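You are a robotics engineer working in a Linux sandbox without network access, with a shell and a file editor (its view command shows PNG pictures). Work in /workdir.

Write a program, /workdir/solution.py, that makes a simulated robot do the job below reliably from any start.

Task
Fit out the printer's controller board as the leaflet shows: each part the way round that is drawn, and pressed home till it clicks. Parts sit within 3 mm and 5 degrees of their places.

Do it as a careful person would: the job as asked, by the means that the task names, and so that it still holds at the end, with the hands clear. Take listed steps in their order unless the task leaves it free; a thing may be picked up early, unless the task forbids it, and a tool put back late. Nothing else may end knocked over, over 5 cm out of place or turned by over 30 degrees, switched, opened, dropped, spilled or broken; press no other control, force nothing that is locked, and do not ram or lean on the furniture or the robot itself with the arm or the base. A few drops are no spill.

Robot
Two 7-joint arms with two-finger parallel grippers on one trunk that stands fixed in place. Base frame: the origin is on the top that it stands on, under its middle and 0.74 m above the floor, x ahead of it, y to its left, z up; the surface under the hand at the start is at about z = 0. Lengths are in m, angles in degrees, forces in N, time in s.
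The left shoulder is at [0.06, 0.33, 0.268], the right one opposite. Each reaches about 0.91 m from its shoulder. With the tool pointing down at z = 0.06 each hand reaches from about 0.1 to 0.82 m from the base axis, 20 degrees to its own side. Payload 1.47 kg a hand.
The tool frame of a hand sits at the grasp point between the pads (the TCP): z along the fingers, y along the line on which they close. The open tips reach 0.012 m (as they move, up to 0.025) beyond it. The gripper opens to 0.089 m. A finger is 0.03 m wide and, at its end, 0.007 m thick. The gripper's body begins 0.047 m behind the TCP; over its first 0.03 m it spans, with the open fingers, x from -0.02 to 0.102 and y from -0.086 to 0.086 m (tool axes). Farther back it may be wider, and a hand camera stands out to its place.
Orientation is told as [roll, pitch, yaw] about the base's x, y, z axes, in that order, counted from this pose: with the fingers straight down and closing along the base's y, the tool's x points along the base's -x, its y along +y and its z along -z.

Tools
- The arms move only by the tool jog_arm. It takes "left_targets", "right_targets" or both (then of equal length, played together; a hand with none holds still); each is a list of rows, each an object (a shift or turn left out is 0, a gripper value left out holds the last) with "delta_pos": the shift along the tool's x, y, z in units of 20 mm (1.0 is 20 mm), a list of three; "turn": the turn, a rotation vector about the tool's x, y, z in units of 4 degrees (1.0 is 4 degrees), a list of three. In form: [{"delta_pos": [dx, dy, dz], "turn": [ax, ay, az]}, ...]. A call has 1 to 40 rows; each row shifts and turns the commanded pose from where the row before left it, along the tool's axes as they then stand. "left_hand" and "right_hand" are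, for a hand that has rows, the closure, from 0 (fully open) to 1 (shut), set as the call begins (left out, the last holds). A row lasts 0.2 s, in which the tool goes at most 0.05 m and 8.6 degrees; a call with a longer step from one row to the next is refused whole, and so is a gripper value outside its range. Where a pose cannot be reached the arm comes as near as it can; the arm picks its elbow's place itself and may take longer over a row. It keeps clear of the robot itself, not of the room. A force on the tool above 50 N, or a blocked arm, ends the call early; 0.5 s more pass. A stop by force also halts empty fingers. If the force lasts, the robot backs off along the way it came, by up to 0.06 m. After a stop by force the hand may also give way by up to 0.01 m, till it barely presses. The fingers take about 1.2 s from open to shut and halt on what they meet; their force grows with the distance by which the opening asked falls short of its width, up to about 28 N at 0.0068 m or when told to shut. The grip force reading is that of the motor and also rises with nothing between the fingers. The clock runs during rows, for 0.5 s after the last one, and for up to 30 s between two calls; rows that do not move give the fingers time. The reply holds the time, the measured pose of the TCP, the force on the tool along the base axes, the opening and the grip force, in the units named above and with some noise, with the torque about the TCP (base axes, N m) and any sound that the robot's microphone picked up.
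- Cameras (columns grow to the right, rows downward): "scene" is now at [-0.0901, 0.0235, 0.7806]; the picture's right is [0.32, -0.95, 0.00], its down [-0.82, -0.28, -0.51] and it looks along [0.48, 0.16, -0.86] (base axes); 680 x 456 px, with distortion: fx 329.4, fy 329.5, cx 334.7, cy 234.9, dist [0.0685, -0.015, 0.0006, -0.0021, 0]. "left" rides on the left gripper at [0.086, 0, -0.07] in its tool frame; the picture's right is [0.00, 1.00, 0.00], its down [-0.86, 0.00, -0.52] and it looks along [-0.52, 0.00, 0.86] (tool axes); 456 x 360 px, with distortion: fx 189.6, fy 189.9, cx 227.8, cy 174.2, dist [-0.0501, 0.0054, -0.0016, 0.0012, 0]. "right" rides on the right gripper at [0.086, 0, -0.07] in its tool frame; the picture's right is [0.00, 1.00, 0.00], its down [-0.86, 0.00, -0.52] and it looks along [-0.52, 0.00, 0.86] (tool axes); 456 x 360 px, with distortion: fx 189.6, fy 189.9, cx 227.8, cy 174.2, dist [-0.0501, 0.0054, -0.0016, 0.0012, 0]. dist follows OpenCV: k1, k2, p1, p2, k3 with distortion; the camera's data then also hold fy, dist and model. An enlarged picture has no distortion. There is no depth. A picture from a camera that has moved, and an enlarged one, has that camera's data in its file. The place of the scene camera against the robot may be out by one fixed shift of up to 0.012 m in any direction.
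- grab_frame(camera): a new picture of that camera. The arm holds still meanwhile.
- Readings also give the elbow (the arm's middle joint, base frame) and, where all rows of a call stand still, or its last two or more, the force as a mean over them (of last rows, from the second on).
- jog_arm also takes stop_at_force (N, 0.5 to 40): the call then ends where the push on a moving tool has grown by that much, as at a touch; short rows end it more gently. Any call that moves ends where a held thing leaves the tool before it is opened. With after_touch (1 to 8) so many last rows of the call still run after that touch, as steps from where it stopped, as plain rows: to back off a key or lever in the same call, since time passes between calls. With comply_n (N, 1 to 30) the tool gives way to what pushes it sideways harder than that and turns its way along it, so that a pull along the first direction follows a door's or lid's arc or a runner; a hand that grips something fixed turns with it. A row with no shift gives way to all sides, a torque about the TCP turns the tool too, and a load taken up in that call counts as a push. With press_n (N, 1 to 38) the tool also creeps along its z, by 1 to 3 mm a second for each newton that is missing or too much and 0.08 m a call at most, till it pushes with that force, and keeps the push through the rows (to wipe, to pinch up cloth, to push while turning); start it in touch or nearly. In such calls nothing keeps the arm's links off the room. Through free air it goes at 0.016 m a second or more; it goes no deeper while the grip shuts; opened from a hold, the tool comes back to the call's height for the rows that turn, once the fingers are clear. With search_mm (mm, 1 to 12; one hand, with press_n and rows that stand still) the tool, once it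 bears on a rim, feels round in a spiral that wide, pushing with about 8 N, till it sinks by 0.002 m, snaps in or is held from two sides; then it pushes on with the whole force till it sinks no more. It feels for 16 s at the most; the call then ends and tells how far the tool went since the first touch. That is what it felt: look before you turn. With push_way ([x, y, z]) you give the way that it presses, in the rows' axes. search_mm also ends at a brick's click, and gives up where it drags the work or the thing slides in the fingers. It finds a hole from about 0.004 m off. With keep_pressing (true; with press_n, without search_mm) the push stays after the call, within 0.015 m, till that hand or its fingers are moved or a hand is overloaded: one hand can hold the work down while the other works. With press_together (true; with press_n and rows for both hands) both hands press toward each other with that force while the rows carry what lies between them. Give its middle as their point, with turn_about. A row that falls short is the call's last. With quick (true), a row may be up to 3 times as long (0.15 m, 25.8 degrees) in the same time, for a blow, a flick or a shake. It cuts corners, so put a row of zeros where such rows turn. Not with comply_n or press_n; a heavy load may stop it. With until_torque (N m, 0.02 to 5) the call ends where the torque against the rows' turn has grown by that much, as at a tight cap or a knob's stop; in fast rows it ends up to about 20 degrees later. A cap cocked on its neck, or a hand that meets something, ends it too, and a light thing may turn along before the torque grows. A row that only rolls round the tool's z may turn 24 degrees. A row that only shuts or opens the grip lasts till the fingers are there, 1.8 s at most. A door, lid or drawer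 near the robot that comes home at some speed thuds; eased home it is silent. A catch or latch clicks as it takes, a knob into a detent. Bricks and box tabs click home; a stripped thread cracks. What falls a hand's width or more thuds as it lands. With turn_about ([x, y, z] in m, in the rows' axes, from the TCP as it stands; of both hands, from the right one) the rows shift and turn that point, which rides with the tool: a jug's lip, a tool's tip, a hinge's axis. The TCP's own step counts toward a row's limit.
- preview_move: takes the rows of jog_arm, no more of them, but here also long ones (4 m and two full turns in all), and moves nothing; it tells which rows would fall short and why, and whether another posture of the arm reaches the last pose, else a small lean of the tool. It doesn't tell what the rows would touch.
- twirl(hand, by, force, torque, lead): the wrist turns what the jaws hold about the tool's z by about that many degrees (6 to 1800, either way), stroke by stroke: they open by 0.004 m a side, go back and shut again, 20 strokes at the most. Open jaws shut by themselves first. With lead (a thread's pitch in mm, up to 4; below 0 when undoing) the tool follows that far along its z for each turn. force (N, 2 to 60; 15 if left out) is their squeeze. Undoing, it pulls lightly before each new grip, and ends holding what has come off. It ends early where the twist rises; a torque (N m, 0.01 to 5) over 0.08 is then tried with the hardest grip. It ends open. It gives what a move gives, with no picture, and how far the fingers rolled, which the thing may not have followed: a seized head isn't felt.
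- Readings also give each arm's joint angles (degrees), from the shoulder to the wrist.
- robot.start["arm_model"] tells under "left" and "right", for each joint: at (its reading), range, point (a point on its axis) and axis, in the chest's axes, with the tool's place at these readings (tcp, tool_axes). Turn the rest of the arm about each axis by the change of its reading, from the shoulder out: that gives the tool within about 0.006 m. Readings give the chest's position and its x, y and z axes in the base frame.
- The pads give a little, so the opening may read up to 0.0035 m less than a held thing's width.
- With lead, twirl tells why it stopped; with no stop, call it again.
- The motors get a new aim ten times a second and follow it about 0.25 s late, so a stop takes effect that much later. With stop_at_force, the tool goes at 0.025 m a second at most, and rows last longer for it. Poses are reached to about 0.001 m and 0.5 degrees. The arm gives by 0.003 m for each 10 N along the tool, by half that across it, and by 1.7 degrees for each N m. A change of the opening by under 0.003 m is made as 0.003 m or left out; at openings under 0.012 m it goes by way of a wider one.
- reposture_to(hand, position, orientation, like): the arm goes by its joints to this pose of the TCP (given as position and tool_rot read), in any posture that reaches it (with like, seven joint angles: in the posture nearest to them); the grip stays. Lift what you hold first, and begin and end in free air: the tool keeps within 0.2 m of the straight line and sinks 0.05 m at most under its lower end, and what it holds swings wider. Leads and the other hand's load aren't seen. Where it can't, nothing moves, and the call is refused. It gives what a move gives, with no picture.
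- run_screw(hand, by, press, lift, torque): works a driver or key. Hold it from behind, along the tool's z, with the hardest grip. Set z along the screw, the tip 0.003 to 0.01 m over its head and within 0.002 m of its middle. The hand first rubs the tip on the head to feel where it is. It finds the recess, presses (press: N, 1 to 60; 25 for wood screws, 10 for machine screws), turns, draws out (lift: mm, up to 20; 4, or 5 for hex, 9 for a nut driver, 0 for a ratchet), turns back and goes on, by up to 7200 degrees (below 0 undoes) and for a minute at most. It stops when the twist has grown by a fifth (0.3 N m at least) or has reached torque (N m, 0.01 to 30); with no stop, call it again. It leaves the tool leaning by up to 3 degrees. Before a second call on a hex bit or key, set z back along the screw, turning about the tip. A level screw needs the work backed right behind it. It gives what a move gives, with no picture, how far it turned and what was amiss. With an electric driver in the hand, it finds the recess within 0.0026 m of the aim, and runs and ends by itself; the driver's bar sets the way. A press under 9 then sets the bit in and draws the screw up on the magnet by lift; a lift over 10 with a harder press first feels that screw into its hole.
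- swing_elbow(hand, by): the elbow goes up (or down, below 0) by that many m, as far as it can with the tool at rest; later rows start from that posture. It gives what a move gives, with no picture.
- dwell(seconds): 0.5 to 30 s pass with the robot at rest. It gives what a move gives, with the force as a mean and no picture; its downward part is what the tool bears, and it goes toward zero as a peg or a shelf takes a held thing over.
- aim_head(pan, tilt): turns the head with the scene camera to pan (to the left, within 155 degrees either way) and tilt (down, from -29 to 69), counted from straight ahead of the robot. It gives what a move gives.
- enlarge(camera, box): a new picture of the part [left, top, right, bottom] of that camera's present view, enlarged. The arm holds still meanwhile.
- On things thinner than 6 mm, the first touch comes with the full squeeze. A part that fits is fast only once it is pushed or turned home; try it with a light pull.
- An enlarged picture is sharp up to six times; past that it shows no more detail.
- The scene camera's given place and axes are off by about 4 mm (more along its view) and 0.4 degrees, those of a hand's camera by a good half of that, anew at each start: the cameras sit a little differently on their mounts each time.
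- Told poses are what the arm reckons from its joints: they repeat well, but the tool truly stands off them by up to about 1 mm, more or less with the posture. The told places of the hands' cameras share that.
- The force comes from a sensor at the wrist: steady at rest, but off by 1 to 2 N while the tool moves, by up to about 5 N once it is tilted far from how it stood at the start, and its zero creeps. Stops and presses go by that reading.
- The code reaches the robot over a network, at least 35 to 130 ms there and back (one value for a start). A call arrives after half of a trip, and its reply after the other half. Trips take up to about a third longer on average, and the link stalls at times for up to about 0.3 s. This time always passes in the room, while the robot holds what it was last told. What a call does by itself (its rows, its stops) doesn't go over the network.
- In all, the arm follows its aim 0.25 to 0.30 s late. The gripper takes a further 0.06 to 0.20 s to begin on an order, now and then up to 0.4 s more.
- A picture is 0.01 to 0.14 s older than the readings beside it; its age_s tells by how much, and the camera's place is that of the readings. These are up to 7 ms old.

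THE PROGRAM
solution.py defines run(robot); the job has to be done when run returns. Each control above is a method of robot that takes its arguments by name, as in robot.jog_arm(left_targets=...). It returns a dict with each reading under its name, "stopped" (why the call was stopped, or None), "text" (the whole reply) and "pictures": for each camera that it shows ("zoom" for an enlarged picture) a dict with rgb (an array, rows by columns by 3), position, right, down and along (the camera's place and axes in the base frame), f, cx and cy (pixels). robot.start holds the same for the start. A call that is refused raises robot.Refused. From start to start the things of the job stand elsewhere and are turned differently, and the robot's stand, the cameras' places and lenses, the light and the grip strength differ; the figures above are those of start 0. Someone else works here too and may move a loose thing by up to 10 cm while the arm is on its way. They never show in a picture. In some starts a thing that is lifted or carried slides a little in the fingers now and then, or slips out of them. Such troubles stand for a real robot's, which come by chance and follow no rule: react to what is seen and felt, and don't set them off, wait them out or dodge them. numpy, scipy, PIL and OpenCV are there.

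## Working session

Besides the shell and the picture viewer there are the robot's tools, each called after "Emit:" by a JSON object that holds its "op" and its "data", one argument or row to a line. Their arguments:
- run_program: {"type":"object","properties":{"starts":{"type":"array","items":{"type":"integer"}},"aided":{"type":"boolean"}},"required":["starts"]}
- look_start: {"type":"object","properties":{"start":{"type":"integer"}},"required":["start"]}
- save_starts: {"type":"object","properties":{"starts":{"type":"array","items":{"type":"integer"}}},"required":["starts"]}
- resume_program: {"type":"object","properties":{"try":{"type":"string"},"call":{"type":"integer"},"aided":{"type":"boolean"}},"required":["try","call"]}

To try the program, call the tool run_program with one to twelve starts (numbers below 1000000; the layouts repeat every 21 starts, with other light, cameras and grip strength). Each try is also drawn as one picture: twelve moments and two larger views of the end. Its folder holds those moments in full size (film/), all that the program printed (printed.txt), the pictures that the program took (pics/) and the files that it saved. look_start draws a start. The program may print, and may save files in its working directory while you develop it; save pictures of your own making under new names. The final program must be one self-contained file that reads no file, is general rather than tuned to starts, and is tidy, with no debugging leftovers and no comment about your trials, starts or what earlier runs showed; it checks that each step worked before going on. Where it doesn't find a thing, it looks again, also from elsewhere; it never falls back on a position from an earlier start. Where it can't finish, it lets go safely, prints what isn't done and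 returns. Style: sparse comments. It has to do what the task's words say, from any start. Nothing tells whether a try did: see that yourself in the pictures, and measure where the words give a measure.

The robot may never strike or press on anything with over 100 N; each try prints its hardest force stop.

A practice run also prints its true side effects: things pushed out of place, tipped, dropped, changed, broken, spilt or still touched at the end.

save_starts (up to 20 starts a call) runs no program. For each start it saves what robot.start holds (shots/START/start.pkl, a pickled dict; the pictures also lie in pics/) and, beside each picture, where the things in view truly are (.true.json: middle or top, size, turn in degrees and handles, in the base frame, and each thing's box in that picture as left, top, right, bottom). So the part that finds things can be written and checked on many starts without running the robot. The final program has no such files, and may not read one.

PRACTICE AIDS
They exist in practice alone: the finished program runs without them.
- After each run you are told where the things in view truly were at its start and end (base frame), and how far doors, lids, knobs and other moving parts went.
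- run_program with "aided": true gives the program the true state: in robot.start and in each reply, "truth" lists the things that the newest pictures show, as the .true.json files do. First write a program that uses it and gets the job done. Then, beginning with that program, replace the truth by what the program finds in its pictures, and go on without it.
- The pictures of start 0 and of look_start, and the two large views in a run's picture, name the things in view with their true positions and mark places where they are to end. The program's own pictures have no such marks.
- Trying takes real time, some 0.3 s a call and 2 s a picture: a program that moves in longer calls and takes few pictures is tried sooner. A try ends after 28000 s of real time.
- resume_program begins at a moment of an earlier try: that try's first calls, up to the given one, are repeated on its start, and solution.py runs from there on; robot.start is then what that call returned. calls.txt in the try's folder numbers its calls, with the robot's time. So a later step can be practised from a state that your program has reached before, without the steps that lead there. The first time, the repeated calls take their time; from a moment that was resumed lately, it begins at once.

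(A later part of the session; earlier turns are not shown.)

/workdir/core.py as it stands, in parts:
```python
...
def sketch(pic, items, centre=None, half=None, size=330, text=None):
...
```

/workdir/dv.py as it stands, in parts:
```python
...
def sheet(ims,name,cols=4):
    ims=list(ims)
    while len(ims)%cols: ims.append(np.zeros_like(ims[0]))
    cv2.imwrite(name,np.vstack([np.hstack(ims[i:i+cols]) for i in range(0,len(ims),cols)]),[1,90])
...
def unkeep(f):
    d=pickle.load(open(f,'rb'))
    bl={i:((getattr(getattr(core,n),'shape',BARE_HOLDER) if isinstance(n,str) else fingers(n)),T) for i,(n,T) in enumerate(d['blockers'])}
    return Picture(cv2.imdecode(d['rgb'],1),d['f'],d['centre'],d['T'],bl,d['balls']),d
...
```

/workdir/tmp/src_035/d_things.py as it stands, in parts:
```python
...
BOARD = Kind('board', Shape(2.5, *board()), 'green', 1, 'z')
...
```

View /workdir/runs/035_start42/film.png

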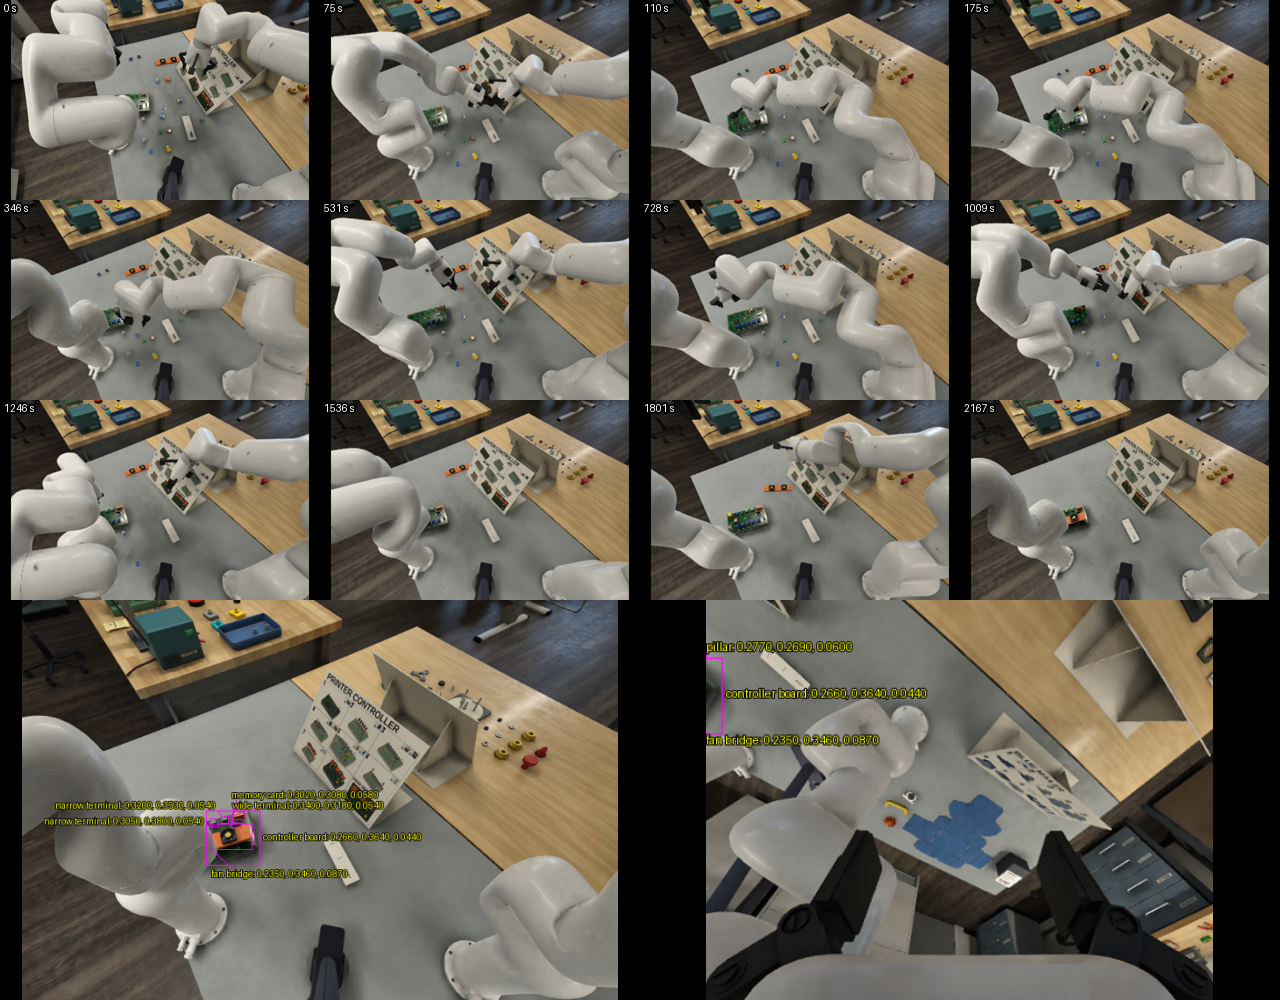

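```bash
cd /workdir && awk '/== fan bridge/{p=1} p' runs/035_start42/log.txt | grep -v " rep \|resync" | cut -c1-170 | head -120
```

```text
1551s c931 == fan bridge 0 real 4910
1551s c931 way fan bridge [716.7 309.3 8.9] left open 58.00 46.00 tilt 0.00
    . 1557s c934 again fan bridge [1.02, 1.02] 0.97 [-2.6 -2.5 -0.6 -0.0 -0.0 -0.3]
    . 1559s c936 fit fan bridge 0.93 [0.0 -0.1 0.1 0.1 -0.1 -0.0]
1564s c938 shut left fan bridge 45.60 for 46.00 F [27.5] [0.6 -0.5 0.9] [-0.1 -0.2 -0.4 -0.3 0.1 -0.2]
    . 1566s c939 ! jog_arm stopped in row 7 (left hand): the held thing left the tool; the commanded pose is now the measured one {}
1567s c940 TROUBLE the fan bridge slipped out of the fingers 
1569s c941 search fan bridge [720.7 308.7 0.0] 36
1574s c949 suspects fan bridge (0.46, [718, 310, 8]) (0.08, [1003, 194, 0]) (0.07, [837, 35, 1]) (0.0, [839, 647, 3])
1585s c955 examine fan bridge 0.53 [718.2 309.5 8.9] up [0.0 0.0 1.0] level 0.00 buried 0.00 gap 0.00 []
1585s c955 way fan bridge [718.2 309.5 8.9] left open 58.00 46.00 tilt 0.00
    . 1596s c957 again fan bridge [1.08] 1.00 [1.4 1.5 -0.4 -0.0 0.0 -0.0]
    . 1598s c959 fit fan bridge 0.92 [-0.0 -0.1 0.1 0.1 0.1 0.0]
1603s c961 shut left fan bridge 45.60 for 46.00 F [27.1] [0.2 -0.5 0.7] [0.2 0.0 -0.6 0.2 0.1 0.0]
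    . 1606s c963 held fan bridge stayed 1.86 1.00 slid 1.86 [-0.3 -0.1 0.1 -0.0 0.1 0.0]
    . 1606s c963 fit fan bridge 0.95 [0.0 -0.2 -0.1 0.2 0.0 -0.0]
1609s c964 refused l [-13.7 14.4 -0.6 116.4 -64.1 17.2 106.9] [-30.5 -7.9 14.5 132.9 -115.0 -20.4 98.7]
1609s c964 refused l [-13.7 14.4 -0.6 116.4 -64.1 17.2 106.9] [-39.7 9.1 9.5 139.6 -48.8 -27.6 102.4]
1612s c965 refused l [-19.5 -5.3 25.7 137.2 -57.9 -0.7 110.4] [-44.8 -30.3 26.7 149.6 -164.7 -58.6 89.9]
1612s c965 refused l [-19.5 -5.3 25.7 137.2 -57.9 -0.7 110.4] [-32.1 -17.8 26.2 143.4 -111.3 -29.6 100.2]
1615s c966 refused l [-21.5 -11.4 22.0 141.0 -82.5 -14.5 102.8] [-44.8 -30.3 26.7 149.6 -164.7 -58.6 89.9]
1615s c966 refused l [-21.5 -11.4 22.0 141.0 -82.5 -14.5 102.8] [-33.1 -20.8 24.4 145.3 -123.6 -36.5 96.4]
    . 1618s c969 held fan bridge stayed 1.89 1.00 slid 1.88 [0.0 -0.2 -0.1 0.2 -0.2 0.1]
    . 1618s c969 fit fan bridge 0.96 [0.1 0.1 0.0 0.4 -0.2 -0.1]
    . 1618s c970 again board [0.27, 0.25, 0.22, 0.18] 0.16 [0.3 -2.7 0.5 -0.0 -0.0 0.1]
    . 1618s c971 again board [0.29, 0.29, 0.18, 0.22] 0.21 [0.6 -2.4 0.3 0.0 -0.0 0.2]
1618s c980 TROUBLE the board is not where it was 
    . 1631s c984 held fan bridge stayed 1.85 1.00 slid 1.85 [0.1 -0.1 -0.1 0.1 -0.0 -0.1]
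    . 1631s c984 fit fan bridge 0.94 [0.1 -0.0 0.0 0.1 -0.1 0.0]
    . 1631s c985 again board [0.26, 0.24, 0.23, 0.18] 0.16 [-0.0 -3.0 -0.2 -0.0 -0.0 0.0]
    . 1631s c986 again board [0.29, 0.3, 0.17, 0.22] 0.36 [-6.4 25.9 -0.9 -0.0 0.0 0.3]
1631s c995 TROUBLE the board is not where it was 
    . 1644s c999 held fan bridge stayed 1.85 1.00 slid 1.85 [0.0 -0.0 -0.0 0.0 0.0 0.0]
    . 1644s c999 fit fan bridge 0.95 [0.0 -0.0 0.0 0.0 -0.1 0.0]
    . 1644s c1000 again board [0.29, 0.29, 0.18, 0.21] 0.17 [-1.3 -1.5 0.2 -0.1 -0.1 0.0]
    . 1644s c1001 again board [0.3, 0.32, 0.23, 0.17] 0.38 [-5.3 27.7 -0.8 -0.0 -0.0 -179.3]
1644s c1010 TROUBLE the board is not where it was 
    . 1656s c1012 ! reposture_to stopped (left hand): the held thing left the tool; the commanded pose is now the measured one {'heard': 'thud'}
1658s c1013 TROUBLE the fan bridge slipped out of the fingers 
1658s c1013 search fan bridge [272.5 360.3 0.0] 36
    . 1672s c1025 again board [0.69, 0.72, 0.37, 0.32] 0.68 [-0.2 -2.4 -0.0 -0.0 -0.1 -0.5]
1672s c1025 suspects fan bridge (0.14, [264, 380, 52]) (0.09, [248, 575, 55]) (0.06, [254, 389, 37]) (0.04, [510, 516, 14])
1687s c1031 examine fan bridge 0.25 [272.3 380.0 72.5] up [0.1 0.8 0.6] level None buried 0.00 gap -0.56 []
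1687s c1031 way fan bridge [272.3 380.0 72.5] left open 49.49 37.49 tilt 16.17
    . 1716s c1035 again board [0.57, 0.54, 0.32, 0.27] 0.51 [0.8 -3.2 -3.4 0.0 0.0 -0.0]
    . 1716s c1036 again board [0.72, 0.59, 0.35, 0.34] 0.49 [0.3 -1.7 -1.4 -0.0 -0.0 -0.0]
    . 1716s c1036 fit board 0.77 [0.4 0.4 -0.2 0.0 -0.0 0.1]
    . 1716s c1037 again fan bridge [1.15] 1.00 [-1.0 2.0 0.2 -0.0 -0.3 -0.3]
    . 1722s c1039 fit fan bridge 0.97 [0.3 0.2 0.2 -1.6 1.2 0.6]
1727s c1041 shut left fan bridge 40.00 for 37.49 F [27.5] [0.9 -0.2 0.6] [-0.1 0.9 -0.8 -0.1 -0.3 -0.1]
    . 1731s c1044 held fan bridge stayed 1.80 1.00 slid 1.75 [-0.4 0.2 -1.1 -0.4 1.6 -0.1]
    . 1731s c1044 fit fan bridge 0.72 [-0.2 -0.2 0.3 -2.2 1.8 0.9]
1731s c1044 lay fan bridge [309.5 -175.0 0.0] up [-0.0 0.1 1.0] tool -0.76
    . 1740s c1048 held fan bridge stayed 1.69 1.00 slid 1.94 [-1.7 0.2 1.9 0.6 -0.4 0.0]
    . 1740s c1048 fit fan bridge 0.96 [-0.0 -0.2 0.0 0.2 -0.6 0.0]
    . 1748s c1050 ! jog_arm stopped in row 28 (left hand): the force on the tool changed by as much as was asked; the commanded pose now l {}
1751s c1052 way fan bridge [310.0 -175.0 8.9] right open 58.00 46.00 tilt 0.00
    . 1760s c1057 again fan bridge [1.01] 1.00 [-3.1 1.2 -0.7 -0.0 -0.0 0.2]
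    . 1762s c1059 fit fan bridge 0.73 [-0.0 0.0 0.2 -0.2 0.0 -0.1]
1767s c1061 shut right fan bridge 45.60 for 46.00 F [27.4] [0.5 -0.3 0.8] [0.0 -0.3 -0.4 0.0 0.1 -0.1]
    . 1769s c1063 held fan bridge stayed 1.58 1.00 slid 1.74 [-0.8 -0.1 0.5 -0.0 0.2 -0.2]
    . 1769s c1063 fit fan bridge 0.85 [0.0 0.0 -0.0 -0.0 0.0 0.0]
    . 1774s c1066 held fan bridge stayed 1.56 1.00 slid 1.56 [0.2 -0.3 -0.2 0.1 -0.6 0.4]
    . 1774s c1066 fit fan bridge 0.72 [0.2 0.1 -0.0 0.7 0.1 -0.5]
    . 1774s c1067 again board [0.22, 0.26, 0.25, 0.21] 0.16 [-1.2 -0.6 -0.1 0.0 0.1 0.2]
    . 1774s c1068 again board [0.21, 0.26, 0.15, 0.18] 0.26 [-5.9 -0.9 -0.3 0.0 0.0 0.3]
1774s c1077 TROUBLE the board is not where it was 
    . 1784s c1078 ! jog_arm None {'right hand out of reach, approached as far as the arm can': 'row 2 (row 2: the arm is stretched; short by 0.017 m and 0.0 degrees)'}
1784s c1078 lay fan bridge [205.0 -190.0 0.0] up [0.0 0.0 1.0] tool -1.00
1784s c1078 refused r [77.4 62.0 -8.8 25.3 7.8 92.8 134.3] [50.6 36.1 13.3 76.8 -42.8 69.9 84.5]
1784s c1078 refused r [77.4 62.0 -8.8 25.3 7.8 92.8 134.3] [44.6 41.8 16.1 68.7 -32.2 60.0 61.3]
1784s c1078 refused r [77.4 62.0 -8.8 25.3 7.8 92.8 134.3] [48.0 38.4 14.0 72.7 -40.5 39.6 54.8]
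1784s c1078 refused r [77.4 62.0 -8.8 25.3 7.8 92.8 134.3] [62.7 50.2 2.6 49.0 -16.3 66.2 94.6]
1791s c1079 refused r [70.8 56.9 -5.1 35.7 -2.5 80.3 113.8] [51.4 38.3 5.0 70.0 -57.7 39.9 54.0]
1791s c1079 refused r [70.8 56.9 -5.1 35.7 -2.5 80.3 113.8] [61.1 47.6 -0.1 52.8 -30.1 60.1 83.9]
1798s c1081 refused r [30.2 27.9 20.4 84.9 -57.7 29.5 38.7] [-9.1 4.4 48.3 124.9 -102.7 -9.4 -20.0]
    . 1800s c1082 ! reposture_to stopped (right hand): the held thing left the tool; the commanded pose is now the measured one {}
1801s c1083 TROUBLE the fan bridge slipped out of the fingers 
1801s c1083 search fan bridge [552.4 168.6 0.0] 36
1806s c1085 refused r [-30.7 -22.1 40.8 45.3 -26.1 114.6 11.3] [-58.9 -32.8 42.4 9.8 -1.8 148.8 7.6]
1817s c1096 suspects fan bridge (0.23, [545, 259, 8]) (0.04, [463, -36, 14]) (0.04, [525, 311, 23]) (0.02, [438, -42, 22])
1831s c1102 examine fan bridge 0.49 [545.1 261.7 8.9] up [0.0 0.0 1.0] level 0.00 buried 0.00 gap 0.00 []
1831s c1102 way fan bridge [545.1 261.7 8.9] left open 58.00 46.00 tilt 0.00
    . 1842s c1104 again fan bridge [1.08] 1.00 [-1.0 0.2 0.1 -0.0 -0.0 0.1]
    . 1844s c1106 fit fan bridge 0.91 [0.2 0.2 0.2 -0.2 -0.0 -0.1]
1849s c1108 shut left fan bridge 45.60 for 46.00 F [27.0] [0.1 -0.8 0.6] [0.5 -0.2 0.1 0.0 0.0 0.1]
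    . 1850s c1110 held fan bridge stayed 1.90 1.00 slid 1.91 [-0.2 -0.1 0.5 0.1 -0.1 -0.1]
    . 1850s c1110 fit fan bridge 0.97 [0.1 0.1 -0.2 0.0 -0.1 0.1]
1855s c1111 refused l [22.9 -10.2 -14.1 135.2 80.9 -5.5 36.6] [40.9 -31.5 -31.3 149.5 161.7 -59.5 142.2]
1857s c1112 refused l [-7.9 -5.2 21.8 138.0 101.3 -8.3 43.7] [-8.7 -19.0 -6.6 129.5 161.3 -54.0 145.8]
1857s c1112 refused l [-7.9 -5.2 21.8 138.0 101.3 -8.3 43.7] [23.9 -9.0 18.0 133.6 145.3 -20.2 62.4]
    . 1863s c1115 held fan bridge stayed 1.90 1.00 slid 1.91 [-0.1 -0.1 0.3 0.2 -0.3 0.2]
    . 1863s c1115 fit fan bridge 0.98 [0.1 0.1 -0.1 0.3 -0.2 -0.1]
    . 1863s c1116 again board [0.27, 0.31, 0.23, 0.2] 0.17 [-2.4 -0.4 -0.3 0.0 0.0 -0.0]
    . 1863s c1117 again board [0.39, 0.26, 0.19, 0.13] 0.23 [-2.6 -0.7 -1.2 -0.0 0.0 0.2]
1863s c1126 TROUBLE the board is not where it was 
    . 1878s c1129 ! reposture_to stopped (left hand): the held thing left the tool; the commanded pose is now the measured one {}
1879s c1130 TROUBLE the fan bridge slipped out of the fingers 
1879s c1130 search fan bridge [237.2 348.2 0.0] 36
    . 1894s c1143 again board [0.91, 0.89, 0.43, 0.37] 0.69 [-0.0 -0.0 0.1 -0.0 0.0 -0.2]
1894s c1143 suspects fan bridge (0.35, [250, 357, 63]) (0.08, [246, 352, 19]) (0.08, [158, 544, 12]) (0.07, [200, 385, -62])
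1917s c1152 examine fan bridge 0.34 [251.2 356.9 71.8] up [0.1 0.9 0.3] level None buried 0.00 gap -1.06 []
1917s c1152 way fan bridge [251.2 356.9 71.8] right open 21.77 17.77 tilt 17.89
    . 1934s c1157 again board [1.02] 0.58 [0.7 1.3 -0.8 -0.0 -0.0 0.3]
    . 1934s c1157 fit board 0.69 [-0.2 0.0 -0.1 0.0 0.0 0.0]
    . 1934s c1158 again fan bridge [0.43] 0.96 [0.6 0.3 -1.3 0.0 0.2 0.0]
    . 1937s c1160 fit fan bridge 0.63 [0.0 -0.1 0.1 0.2 -0.6 -0.2]
1941s c1162 shut right fan bridge 17.90 for 17.77 F [28.3] [0.8 -0.2 1.2] [-0.6 0.1 -0.4 0.2 -0.2 0.0]
    . 1946s c1165 held fan bridge stayed 0.93 1.00 slid 0.97 [-0.5 -0.2 -0.5 0.0 0.4 0.1]
    . 1946s c1165 fit fan bridge 0.59 [0.0 -0.4 0.1 -0.0 0.3 -0.2]
    . 1950s c1167 held fan bridge stayed 1.05 1.00 slid 1.08 [-0.5 -0.1 0.7 0.4 -1.7 -0.2]
    . 1950s c1167 fit fan bridge 0.80 [0.1 -0.1 -0.1 -0.7 -1.4 -0.4]
    . 1954s c1170 fit fan bridge 0.96 [0.3 0.4 0.6 0.1 -0.5 -0.4]
    . 1955s c1172 fit fan bridge 0.92 [0.1 0.1 0.2 0.1 -0.1 0.0]
    . 1955s c1172 meet [-1.8 -1.0 -0.1 -0.3 -0.1 -0.6]
1960s c1174 shut left fan bridge 45.60 for 46.00 F [27.4] [-0.3 -0.5 -0.2] [-0.0 -0.0 -0.5 0.1 0.0 -0.2]
    . 1963s c1177 held fan bridge stayed 1.78 1.00 slid 1.79 [0.1 -0.1 -0.3 0.1 0.1 0.0]
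    . 1963s c1177 fit fan bridge 0.94 [-0.0 0.1 -0.0 0.3 -0.1 -0.1]
1967s c1179 refused l [-22.3 -20.9 10.6 145.4 -49.2 10.9 29.4] [-36.5 -26.1 20.3 147.5 -106.0 -24.3 57.9]
1969s c1180 refused l [-5.8 -12.3 -1.3 128.0 -56.6 11.1 48.7] [-28.3 -21.8 14.3 138.9 -109.8 -24.3 67.5]
```

```bash
cd /workdir && awk '/== fan bridge/{p=1} p' runs/035_start42/log.txt | grep -v " rep \|resync\|refused\|held\|fit fan" | cut -c1-150 | tail -32; echo; for s in 20 47 52 56 57 58 59 60 61 50 53; do awk '/== fan bridge/{p=1} p' runs/035_start$s/log.txt | grep -A1 "again board" | cut -c7-120 | tail -2 | tr '\n' ' '; echo; done; cat > t91.py <<'E'
from dv import *
import sys
ims=[]
for a in sys.argv[1:]:
    pic,d=unkeep(glob.glob('runs/'+a)[0])
    im=core.sketch(pic,[(BOARD.shape,d['T0'])],None,0.16,440,text=a[4:])
    ims.append(im)
sheet(ims,'tmp/o.jpg',3)
E
python t91.py 035_start42/k0971_board.pkl 035_start42/k1068_board.pkl 035_start42/k1117_board.pkl
```

```text
2025s c1255 TROUBLE the board is not where it was 
2038s c1258 TROUBLE the fan bridge slipped out of the fingers 
2038s c1258 search fan bridge [336.2 394.5 0.0] 36
    . 2049s c1269 again board [1.23] 0.74 [-2.4 -0.1 -1.0 0.0 -0.0 -0.4]
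2049s c1269 suspects fan bridge (0.32, [404, 246, 4]) (0.04, [379, 794, -20]) (0.02, [471, 280, -24]) (0.01, [53, 268, -30])
2074s c1280 examine fan bridge 0.46 [403.4 248.7 8.9] up [0.0 0.0 1.0] level 0.00 buried 0.00 gap 0.00 []
2074s c1280 way fan bridge [403.4 248.7 8.9] left open 58.00 46.00 tilt 15.00
    . 2094s c1287 again fan bridge [1.02] 1.00 [0.4 -0.9 -0.3 0.0 0.0 0.1]
2100s c1291 shut left fan bridge 45.10 for 46.00 F [26.9] [0.2 -0.8 0.3] [-0.3 -0.2 -1.0 0.1 0.1 0.0]
    . 2120s c1301 again board [0.59, 0.58, 0.33, 0.33] 0.33 [1.1 1.6 -1.3 -0.0 -0.0 0.5]
    . 2120s c1301 fit board 0.78 [0.9 0.9 -0.3 0.0 0.0 -0.3]
    . 2125s c1304 fit board 0.85 [0.0 0.0 0.0 -0.0 -0.0 -0.0]
    . 2130s c1306 ! jog_arm stopped in row 14 (left hand): the force on the tool changed by as much as was asked; the commanded pose now l {}
2130s c1306 rim fan bridge left 0.09
    . 2130s c1307 fit board 0.77 [0.0 -0.0 0.0 0.0 0.0 -0.0]
    . 2132s c1308 aim [-0.1 0.3 0.4 0.2 0.1 0.2]
    . 2136s c1309 ! jog_arm stopped in row 18 (left hand): the force on the tool changed by as much as was asked; the commanded pose now l {}
    . 2136s c1309 lower True 4.20 [-0.3 0.1 1.0]
    . 2137s c1310 push 9 [0.9 -2.3 6.7] -0.10 0
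    . 2139s c1311 push 12 [0.5 1.1 11.2] -0.40 0
2139s c1311 lowered fan bridge -8.93 of 10.30 [0.1 -0.4 -0.0 0.0 0.2 0.1] [0.5 1.1 11.2] 0
    . 2140s c1312 push 17 [2.0 -4.2 16.4] -0.40 0
2141s c1314 in fan bridge -8.80 [0.1 0.1 1.5 0.1 0.2 -0.1]
    . 2152s c1319 ! jog_arm stopped in row 16 (left hand): the force on the tool changed by as much as was asked; the commanded pose now l {}
2152s c1319 proud fan bridge 2.47 True [0.3 -0.0 -2.5 -0.1 -0.1 0.2]
    . 2153s c1320 push 15 [0.7 -0.9 13.6] -0.20 0
    . 2155s c1321 push 23 [-0.3 -0.9 19.5] -0.30 0
    . 2156s c1322 ! jog_arm None {'heard': 'snap'}
    . 2156s c1322 push 30 [0.5 2.0 27.2] -1.60 1
2156s c1322 pressed fan bridge 0.87 1
2159s c1325 FITTED fan bridge [] [234.3 347.0 86.3] 119.19
2167s c1329 END real 6431

1180s c777 again board [0.66, 0.45, 0.18, 0.25] 0.35 [0.0 0.7 0.2 -0.1 -0.0 -0.2] 1180s c777 fit board 0.65 [0.0 0.0 0.0 0.0 0.0 0.0] 
1020s c664 again board [0.82] 0.40 [-0.8 0.2 -0.5 -0.0 0.0 0.1] 1020s c664 fit board 0.71 [0.1 -0.1 -0.0 0.0 0.0 0.1] 
1430s c906 again board [0.62, 0.5, 0.24, 0.25] 0.40 [-0.1 -0.3 -0.1 -0.1 0.0 -0.2] 1430s c906 fit board 0.60 [0.0 0.0 0.0 0.0 0.0 -0.0] 
1850s c1009 again board [0.7, 0.46, 0.14, 0.22] 0.39 [0.5 1.7 0.1 0.0 -0.0 0.0] 1850s c1009 fit board 0.77 [0.0 -0.1 0.0 -0.0 0.0 -0.0] 
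1107s c735 again board [0.7, 0.24, 0.45, 0.11] 0.40 [-0.6 1.1 -0.8 0.0 0.0 -0.1] 1107s c735 fit board 0.66 [0.1 -0.0 0.0 -0.0 0.0 -0.1] 
1380s c856 again board [0.77] 0.37 [-0.5 0.3 -0.4 -0.1 0.0 -0.0] 1380s c856 fit board 0.77 [0.2 -0.0 -0.0 0.0 0.0 0.0] 
1146s c735 again board [0.48, 0.6, 0.36, 0.32] 0.34 [-1.7 3.3 0.3 -0.0 0.0 -0.3] 1146s c735 fit board 0.81 [0.4 -0.2 0.2 0.0 -0.0 0.4] 
1181s c794 again board [0.67, 0.65, 0.39, 0.39] 0.36 [-1.2 1.5 -0.6 -0.0 0.0 -0.2] 1181s c794 fit board 0.80 [0.3 0.1 0.2 0.0 0.0 0.1] 
1285s c827 again board [0.83] 0.40 [-0.6 -0.9 -0.3 -0.0 -0.0 -0.1] 1285s c827 fit board 0.74 [0.2 -0.1 0.0 -0.0 0.0 0.0] 
1171s c753 again board [0.69, 0.63, 0.35, 0.29] 0.38 [0.1 0.9 0.1 -0.1 -0.0 0.3] 1171s c753 fit board 0.73 [0.0 -0.0 0.0 0.0 0.0 0.1] 
1329s c851 again board [0.85] 0.42 [1.6 -0.2 -0.3 -0.0 0.0 0.0] 1329s c851 fit board 0.83 [0.1 0.1 0.2 -0.0 -0.0 -0.0] 
```

View /workdir/tmp/o.jpg

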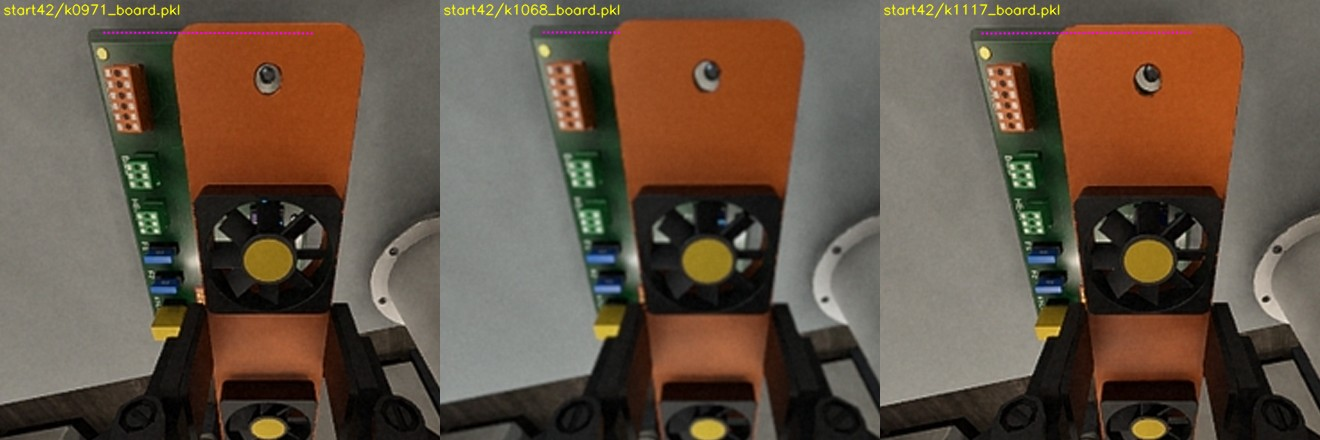

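```bash
cd /workdir && f(){ awk -v a=$2 -v b=$3 '{match($0,/ c[0-9]+ /); c=substr($0,RSTART+2,RLENGTH-3)+0} c>=a&&c<=b' runs/035_start$1/log.txt | grep -v " rep \|resync\|refused\|! jog_arm stopped in row.*changed" | cut -c1-165; echo; }; f 56 112 121; f 56 244 385 | grep -v "fit \|held"; f 50 566 600 | grep -v held
```

```text
    . 193s c115 again driver [1.7, 1.73] 1.00 [0.3 1.7 3.2 0.5 0.0 -0.0]
    . 193s c115 again fan bridge [0.9, 0.89] 0.80 [2.7 0.5 -0.6 -0.1 -0.0 0.5]
    . 199s c119 fit driver 0.77 [0.1 0.0 0.1 0.1 0.0 0.0]
201s c120 met [-0.8 1.1 -5.3 -0.3 -0.2 0.0] 13.23
201s c120 TROUBLE the fingers met something 
202s c121 way driver [498.0 422.3 7.5] left open 32.40 20.40 tilt 0.00

396s c244 TROUBLE the driver slipped out of the fingers 
398s c245 search driver [313.1 104.5 0.0] 36
    . 403s c253 again board [2.05] 0.90 [-0.1 0.5 0.3 0.0 0.1 -0.1]
403s c253 suspects driver (0.02, [400, 146, 11]) (0.02, [278, 48, 11]) (0.01, [350, 228, 61]) (0.01, [220, 384, 9])
    . 403s c253 find driver 1.05 [398.0 147.8 11.5] 1 True
    . 403s c253 find driver 0.58 [278.9 46.9 11.5] 1 False
    . 403s c253 find driver 0.30 [494.1 151.0 11.6] 0 False
403s c253 way driver [278.9 46.9 11.5] right open 25.00 13.00 tilt 0.00
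    . 436s c255 again driver [0.08, 0.28, 0.28] 1.00 [-5.8 0.6 -0.0 0.0 0.0 94.4]
436s c255 TROUBLE the driver is not where it was 
440s c256 search driver [313.1 104.5 0.0] 36
    . 447s c265 again board [2.03] 0.89 [-0.4 0.1 0.3 0.0 0.1 0.1]
447s c265 suspects driver (0.07, [398, 148, 11]) (0.03, [279, 48, 11]) (0.01, [220, 385, 9]) (0.01, [356, 230, 52])
494s c275 examine driver 0.36 [398.2 148.0 11.5] up [0.0 0.0 -1.0] level 0.00 buried 0.04 gap -3.31 []
494s c275 way driver [398.2 148.0 11.5] left open 27.20 15.20 tilt 30.00
    . 507s c278 again driver [1.61, 1.49] 1.00 [0.0 0.1 -0.0 0.0 0.0 0.1]
    . 507s c278 again wide terminal [1.14, 1.17] 0.64 [-3.4 0.1 -3.2 0.0 -0.8 0.0]
515s c282 shut left driver 15.20 for 15.20 F [28.1] [1.0 -0.9 0.1] [-0.4 -0.1 -0.1 0.0 0.0 -0.1]
517s c284 lay driver [310.0 -179.2 14.1] up [-0.0 0.9 -0.3] tool -0.76
532s c291 way driver [310.0 -190.0 10.2] right open 27.20 15.20 tilt 0.00
    . 546s c297 again driver [0.81, 0.48, 0.88] 1.00 [-0.1 12.8 5.7 89.9 3.8 -3.8]
546s c297 way driver [309.9 -184.2 11.5] right open 27.20 15.20 tilt 30.00
    . 553s c299 again driver [0.41, 0.64, 0.85] 1.00 [1.2 -5.0 12.8 10.5 -122.1 -122.1]
553s c299 TROUBLE the driver has to be looked at anew 
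559s c300 search driver [309.7 -190.5 0.0] 36
561s c308 suspects driver (0.12, [310, -192, 9]) (0.03, [520, -243, 13]) (0.02, [476, -304, 7]) (0.02, [563, -292, 9])
600s c315 examine driver 0.22 [309.7 -188.9 8.4] up [-0.0 0.9 -0.5] level None buried 0.00 gap 0.38 []
600s c315 way driver [309.7 -188.9 8.4] right open 27.20 15.20 tilt 0.09
    . 610s c317 again driver [1.62] 1.00 [0.2 -0.3 -0.2 0.0 -0.1 0.1]
616s c321 shut right driver 15.20 for 15.20 F [28.0] [0.2 -0.5 0.3] [0.1 0.6 -0.1 0.0 0.1 -0.0]
621s c324 lay driver [288.1 -183.1 12.2] up [0.0 1.0 0.0] tool -0.88
645s c333 way driver [280.0 -175.0 10.2] left open 27.20 15.20 tilt 0.00
    . 662s c344 again driver [0.63, 1.03, 1.03] 1.00 [-0.6 -0.0 8.8 -0.0 -6.1 -0.0]
674s c349 shut left driver 15.20 for 15.20 F [28.1] [0.4 -0.2 0.5] [-0.2 0.2 0.1 0.2 0.0 0.2]
684s c356 lay driver [301.9 -196.9 22.7] up [0.0 1.0 0.0] tool -0.89
702s c363 way driver [310.0 -205.0 10.2] left open 27.20 15.20 tilt 0.00
    . 709s c366 again driver [0.6, 0.41, 0.97] 1.00 [-1.2 12.7 9.2 90.0 2.3 -2.3]
709s c366 way driver [307.5 -204.2 11.5] left open 27.20 15.20 tilt 30.00
    . 716s c369 again driver [0.65, 0.5, 1.04] 1.00 [0.6 -6.1 12.8 7.5 -123.6 -123.7]
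716s c369 TROUBLE the driver has to be looked at anew 
716s c369 search driver [310.9 -208.3 0.0] 36
730s c379 suspects driver (0.22, [312, -209, 10]) (0.02, [454, -45, 9]) (0.01, [453, -58, 8]) (0.01, [440, -514, 10])

    . 861s c567 again fuse [1.52, 1.51] 1.00 [0.3 -0.0 -0.1 -0.7 -0.0 -0.1]
    . 863s c569 fit fuse 0.98 [0.0 -0.0 0.3 0.1 -0.0 -0.1]
    . 867s c571 touch [-0.5 0.3 -0.9 0.1 -0.1 0.1] 0.89 [0.1 -1.1 1.5]
871s c574 shut right fuse 0.00 for 12.20 F [19.4] [0.0 -0.8 2.4] [1.4 0.5 -2.7 0.1 -0.0 0.1]
871s c574 TROUBLE the fingers did not close on the fuse 
872s c575 way fuse [195.6 279.5 2.2] right open 24.20 12.20 tilt 30.24
    . 875s c577 again fuse [0.37, 1.55] 1.00 [0.9 3.7 -8.5 9.7 -0.0 0.7]
    . 878s c580 fit fuse 0.88 [0.0 0.0 0.1 0.0 0.0 0.2]
    . 882s c582 touch [0.0 0.6 -0.6 -0.0 -0.2 0.1] 0.60 [0.0 -0.9 1.9]
884s c584 shut right fuse 18.40 for 12.20 F [28.5] [0.0 -0.9 1.6] [0.1 0.5 0.3 -0.0 -0.1 0.1]
884s c584 TROUBLE the fingers did not close on the fuse 
887s c586 TROUBLE the fuse has to be looked at anew 
888s c587 search fuse [197.2 288.3 0.0] 36
    . 899s c597 again board [1.31] 0.67 [-0.6 -0.4 0.3 0.0 -0.0 0.1]
899s c597 suspects fuse (0.32, [196, 286, 2]) (0.02, [363, 218, 75]) (0.0, [106, -44, 8]) (0.0, [239, 32, 9])
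```

```bash
cd /workdir && f(){ awk -v a=$2 -v b=$3 '{match($0,/ c[0-9]+ /); c=substr($0,RSTART+2,RLENGTH-3)+0} c>=a&&c<=b' runs/035_start$1/log.txt | grep -v " rep \|resync\|refused\|! jog_arm stopped in row.*changed" | cut -c1-150; echo; }; f 61 553 720 | grep -v "fit \|held\|push\|lower\|aim\|again board"; f 58 345 380 | grep -v "fit \|held"
```

```text
834s c554 FITTED relay [] [314.0 268.2 59.3] -135.22
834s c554 == fuse 0 real 2810
834s c554 way fuse [338.9 -42.5 2.2] right open 25.50 18.50 tilt 0.00
    . 846s c558 again fuse [1.52, 1.52] 0.99 [-0.0 1.1 1.3 -0.2 -0.1 -0.0]
846s c558 TROUBLE the fuse can not be taken up from here 
848s c559 way fuse [337.7 -41.3 2.2] left open 26.40 14.40 tilt 0.00
    . 857s c563 again fuse [1.56, 1.56] 0.99 [-0.0 -0.4 0.4 0.2 -0.0 0.0]
    . 864s c567 touch [-0.0 0.0 0.8 0.0 -0.0 -0.1] 0.10 [0.3 0.3 0.3]
866s c569 shut left fuse 18.50 for 14.40 F [28.0] [0.2 0.1 -0.2] [-0.1 0.1 0.1 0.0 -0.1 -0.1]
866s c569 TROUBLE the fingers did not close on the fuse 
869s c571 way fuse [159.4 14.5 2.2] right open 31.10 19.10 tilt 0.00
    . 881s c576 again fuse [1.43, 1.43] 1.00 [-0.1 1.3 1.0 -0.3 -0.1 -0.0]
    . 886s c580 touch [0.1 -0.2 0.6 -0.1 0.1 -0.2] -0.06 [0.4 -0.4 1.1]
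889s c582 shut right fuse 19.30 for 19.10 F [28.1] [0.2 -0.5 1.1] [-0.2 -0.3 -0.3 -0.1 0.1 -0.2]
891s c584 lay fuse [205.0 -94.3 1.5] up [1.0 0.0 0.1] tool -1.00
903s c590 way fuse [205.0 -85.0 2.2] right open 30.50 18.50 tilt 0.00
    . 905s c592 again fuse [1.62, 1.62] 1.00 [0.1 0.3 -0.0 0.6 -0.1 0.0]
    . 911s c596 touch [-0.5 -0.1 0.6 0.0 0.2 0.1] 0.02 [0.4 -0.4 0.9]
913s c598 shut right fuse 18.50 for 18.50 F [28.0] [0.5 -0.1 1.2] [-0.3 0.2 -0.4 0.0 0.2 0.1]
    . 925s c607 meet [1.1 0.8 -0.0 0.1 0.5 0.2]
928s c609 shut left fuse 5.60 for 5.30 F [26.3] [-0.1 -0.3 -0.3] [0.2 0.1 -0.6 -0.0 -0.1 -0.0]
948s c623 rim fuse left 0.74
    . 960s c630 rock 15 [1.3 -0.6 11.2] -1.10 0
962s c633 in fuse -3.24 [0.3 0.4 3.2 -0.0 0.2 0.3]
970s c638 proud fuse 3.36 True [0.1 -0.0 -3.4 -0.2 -0.1 0.1]
    . 973s c640 ! jog_arm None {'heard': 'snap'}
973s c640 pressed fuse -0.34 1
976s c643 FITTED fuse [] [354.5 309.8 53.6] -135.22
976s c643 == fuse 1 real 3195
976s c643 way fuse [337.3 -41.6 2.2] left open 26.40 14.40 tilt 0.00
    . 980s c645 again fuse [1.51, 1.52] 0.99 [0.1 -0.3 -0.1 -0.2 -0.1 0.0]
    . 985s c649 touch [-0.3 -0.1 0.8 -0.0 0.1 -0.3] -0.02 [0.6 0.1 -0.2]
988s c651 shut left fuse 18.50 for 14.40 F [28.5] [0.5 0.3 -0.6] [-0.1 -0.2 -0.3 -0.0 0.1 -0.3]
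988s c651 TROUBLE the fingers did not close on the fuse 
990s c653 TROUBLE the fuse has to be looked at anew 
992s c654 search fuse [337.4 -41.8 0.0] 36
997s c662 suspects fuse (0.29, [339, -42, 2]) (0.0, [357, 134, 9]) (0.0, [395, -56, 9]) (0.0, [472, 243, 68])
1032s c672 examine fuse 0.49 [338.4 -41.8 2.2] up [1.0 0.0 0.1] level 0.00 buried 0.00 gap 0.06 []
1032s c672 way fuse [338.4 -41.8 2.2] right open 22.50 18.50 tilt 0.00
    . 1039s c674 again fuse [1.54, 1.54] 0.98 [0.1 0.3 1.1 -0.0 -0.1 -0.0]
1039s c674 TROUBLE the fuse can not be taken up from here 
1041s c675 way fuse [337.3 -41.5 2.2] right open 30.60 18.60 tilt 15.51
    . 1045s c677 again fuse [1.44, 1.47] 0.96 [0.1 0.8 -1.2 -0.5 -0.0 -0.0]
    . 1050s c681 touch [0.5 0.5 -0.5 0.0 0.0 0.0] 0.12 [0.0 -0.8 1.6]
1053s c683 shut right fuse 18.50 for 18.60 F [28.1] [0.1 -0.4 1.4] [-0.6 -0.2 -0.2 0.0 0.0 0.0]
1055s c685 lay fuse [235.0 40.7 1.6] up [1.0 0.0 0.1] tool -0.96
1060s c687 TROUBLE the fuse slipped out of the fingers 
1061s c688 search fuse [292.1 15.8 0.0] 36
1067s c697 suspects fuse (0.4, [239, 62, 2]) (0.0, [351, 250, 44]) (0.0, [293, 252, 11]) (0.0, [382, 77, 0])
1094s c704 examine fuse 0.51 [238.8 61.8 2.2] up [1.0 0.0 0.1] level 0.00 buried 0.00 gap 0.06 []
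1094s c704 way fuse [238.8 61.8 2.2] right open 30.50 18.50 tilt 0.00
    . 1102s c707 again fuse [1.47, 1.47] 1.00 [-0.0 0.3 0.8 -0.2 -0.1 0.0]
    . 1108s c711 touch [-0.3 0.5 0.7 -0.0 -0.1 -0.0] -0.08 [0.2 -0.2 1.4]
1110s c713 shut right fuse 18.50 for 18.50 F [28.0] [0.5 -0.4 2.8] [-0.0 0.4 -0.3 -0.0 -0.1 -0.0]

    . 595s c346 again board [1.37] 0.67 [0.2 -0.0 0.2 0.0 -0.0 0.0]
603s c350 rim card left -0.30
    . 605s c352 aim [0.5 -0.3 -0.4 -0.3 -0.1 -0.0]
    . 607s c353 lower True 12.50 [-0.1 -0.4 1.2]
    . 609s c354 push 9 [1.7 -0.6 7.3] -0.10 0
    . 610s c355 push 12 [-0.3 -0.9 12.1] -0.10 0
610s c355 lowered card -1.50 of 12.30 [0.4 0.6 -0.0 -0.1 0.2 0.2] [-0.3 -0.9 12.1] 0
611s c357 in card -1.52 [-0.5 1.1 10.8 1.2 0.2 -0.9]
    . 613s c359 aim [0.4 -0.2 0.1 0.1 0.2 -0.0]
    . 615s c360 lower True 14.10 [0.0 -0.3 0.7]
    . 617s c361 push 9 [0.9 -2.4 7.3] -0.60 0
    . 618s c362 push 12 [0.6 -1.3 9.6] -0.90 0
618s c362 lowered card -1.21 of 12.30 [0.1 0.5 -0.0 -0.1 0.3 0.2] [0.6 -1.3 9.6] 0
619s c364 in card -1.20 [-0.2 0.8 11.1 0.5 -0.1 -0.2]
    . 621s c366 aim [0.2 -0.7 -0.2 0.1 0.0 0.1]
    . 624s c367 lower True 14.20 [-0.7 -0.4 1.3]
    . 625s c368 push 9 [1.5 1.4 7.2] -0.10 0
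    . 626s c369 push 12 [-0.4 -1.0 12.0] -0.10 0
626s c369 lowered card 0.01 of 12.30 [-0.6 -0.4 0.0 -0.1 0.2 0.1] [-0.4 -1.0 12.0] 0
628s c371 in card 5.95 [0.8 0.7 18.2 1.6 -0.7 -1.0]
629s c372 TROUBLE the card does not go in 
631s c373 lay card [249.9 -96.2 -0.2] up [0.0 0.7 0.7] tool -0.77
640s c379 way card [250.0 -85.0 1.1] right open 31.00 24.00 tilt 20.00
```

```bash
cd /workdir; ls; wc -l src/*; ps aux | grep python | head
```

```text
ba.py
ba2.py
build.py
core.py
devhead.py
dv.py
ed.py
fake.py
fk.sh
kin.py
lg.py
lib0.py
mosaic.py
pics
rect.py
runs
shots
showtrue.py
sk.py
solution.py
src
st.py
st2.py
st3.py
start0
survey.py
t1.py
t10.py
t11.py
t12.py
t13.py
t14.py
t15.py
t16.py
t17.py
t18.py
t19.py
t2.py
t20.py
t21.py
t22.py
t23.py
t24.py
t25.py
t26.py
t27.py
t28.py
t3.py
t30.py
t31.py
t4.py
t40.py
t41.py
t42.py
t43.py
t44.py
t45.py
t46.py
t5.py
t50.py
t51.py
t52.py
t53.py
t6.py
t60.py
t61.py
t62.py
t63.py
t64.py
t7.py
t70.py
t71.py
t72.py
t73.py
t74.py
t75.py
t76.py
t8.py
t80.py
t81.py
t82.py
t83.py
t84.py
t85.py
t86.py
t87.py
t88.py
t89.py
t9.py
t90.py
t91.py
tmp
vs.py
x1.py
x10.py
x11.py
x12.py
x13.py
x14.py
x15.py
x16.py
x17.py
x2.py
x3.py
x4.py
x5.py
x7.py
x8.py
x9.py
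    88 src/a_head.py
    79 src/b_kin.py
   118 src/c_shapes.py
   203 src/d_things.py
   380 src/e_vision.py
   215 src/f_space.py
   360 src/g_rig.py
   205 src/h_find.py
   361 src/i_plan.py
   133 src/j_look.py
   383 src/k_skills.py
    97 src/l_main.py
  2622 total
agent     6034  0.0  0.0   4320  2620 ?        S    15:43   0:00 grep python
```

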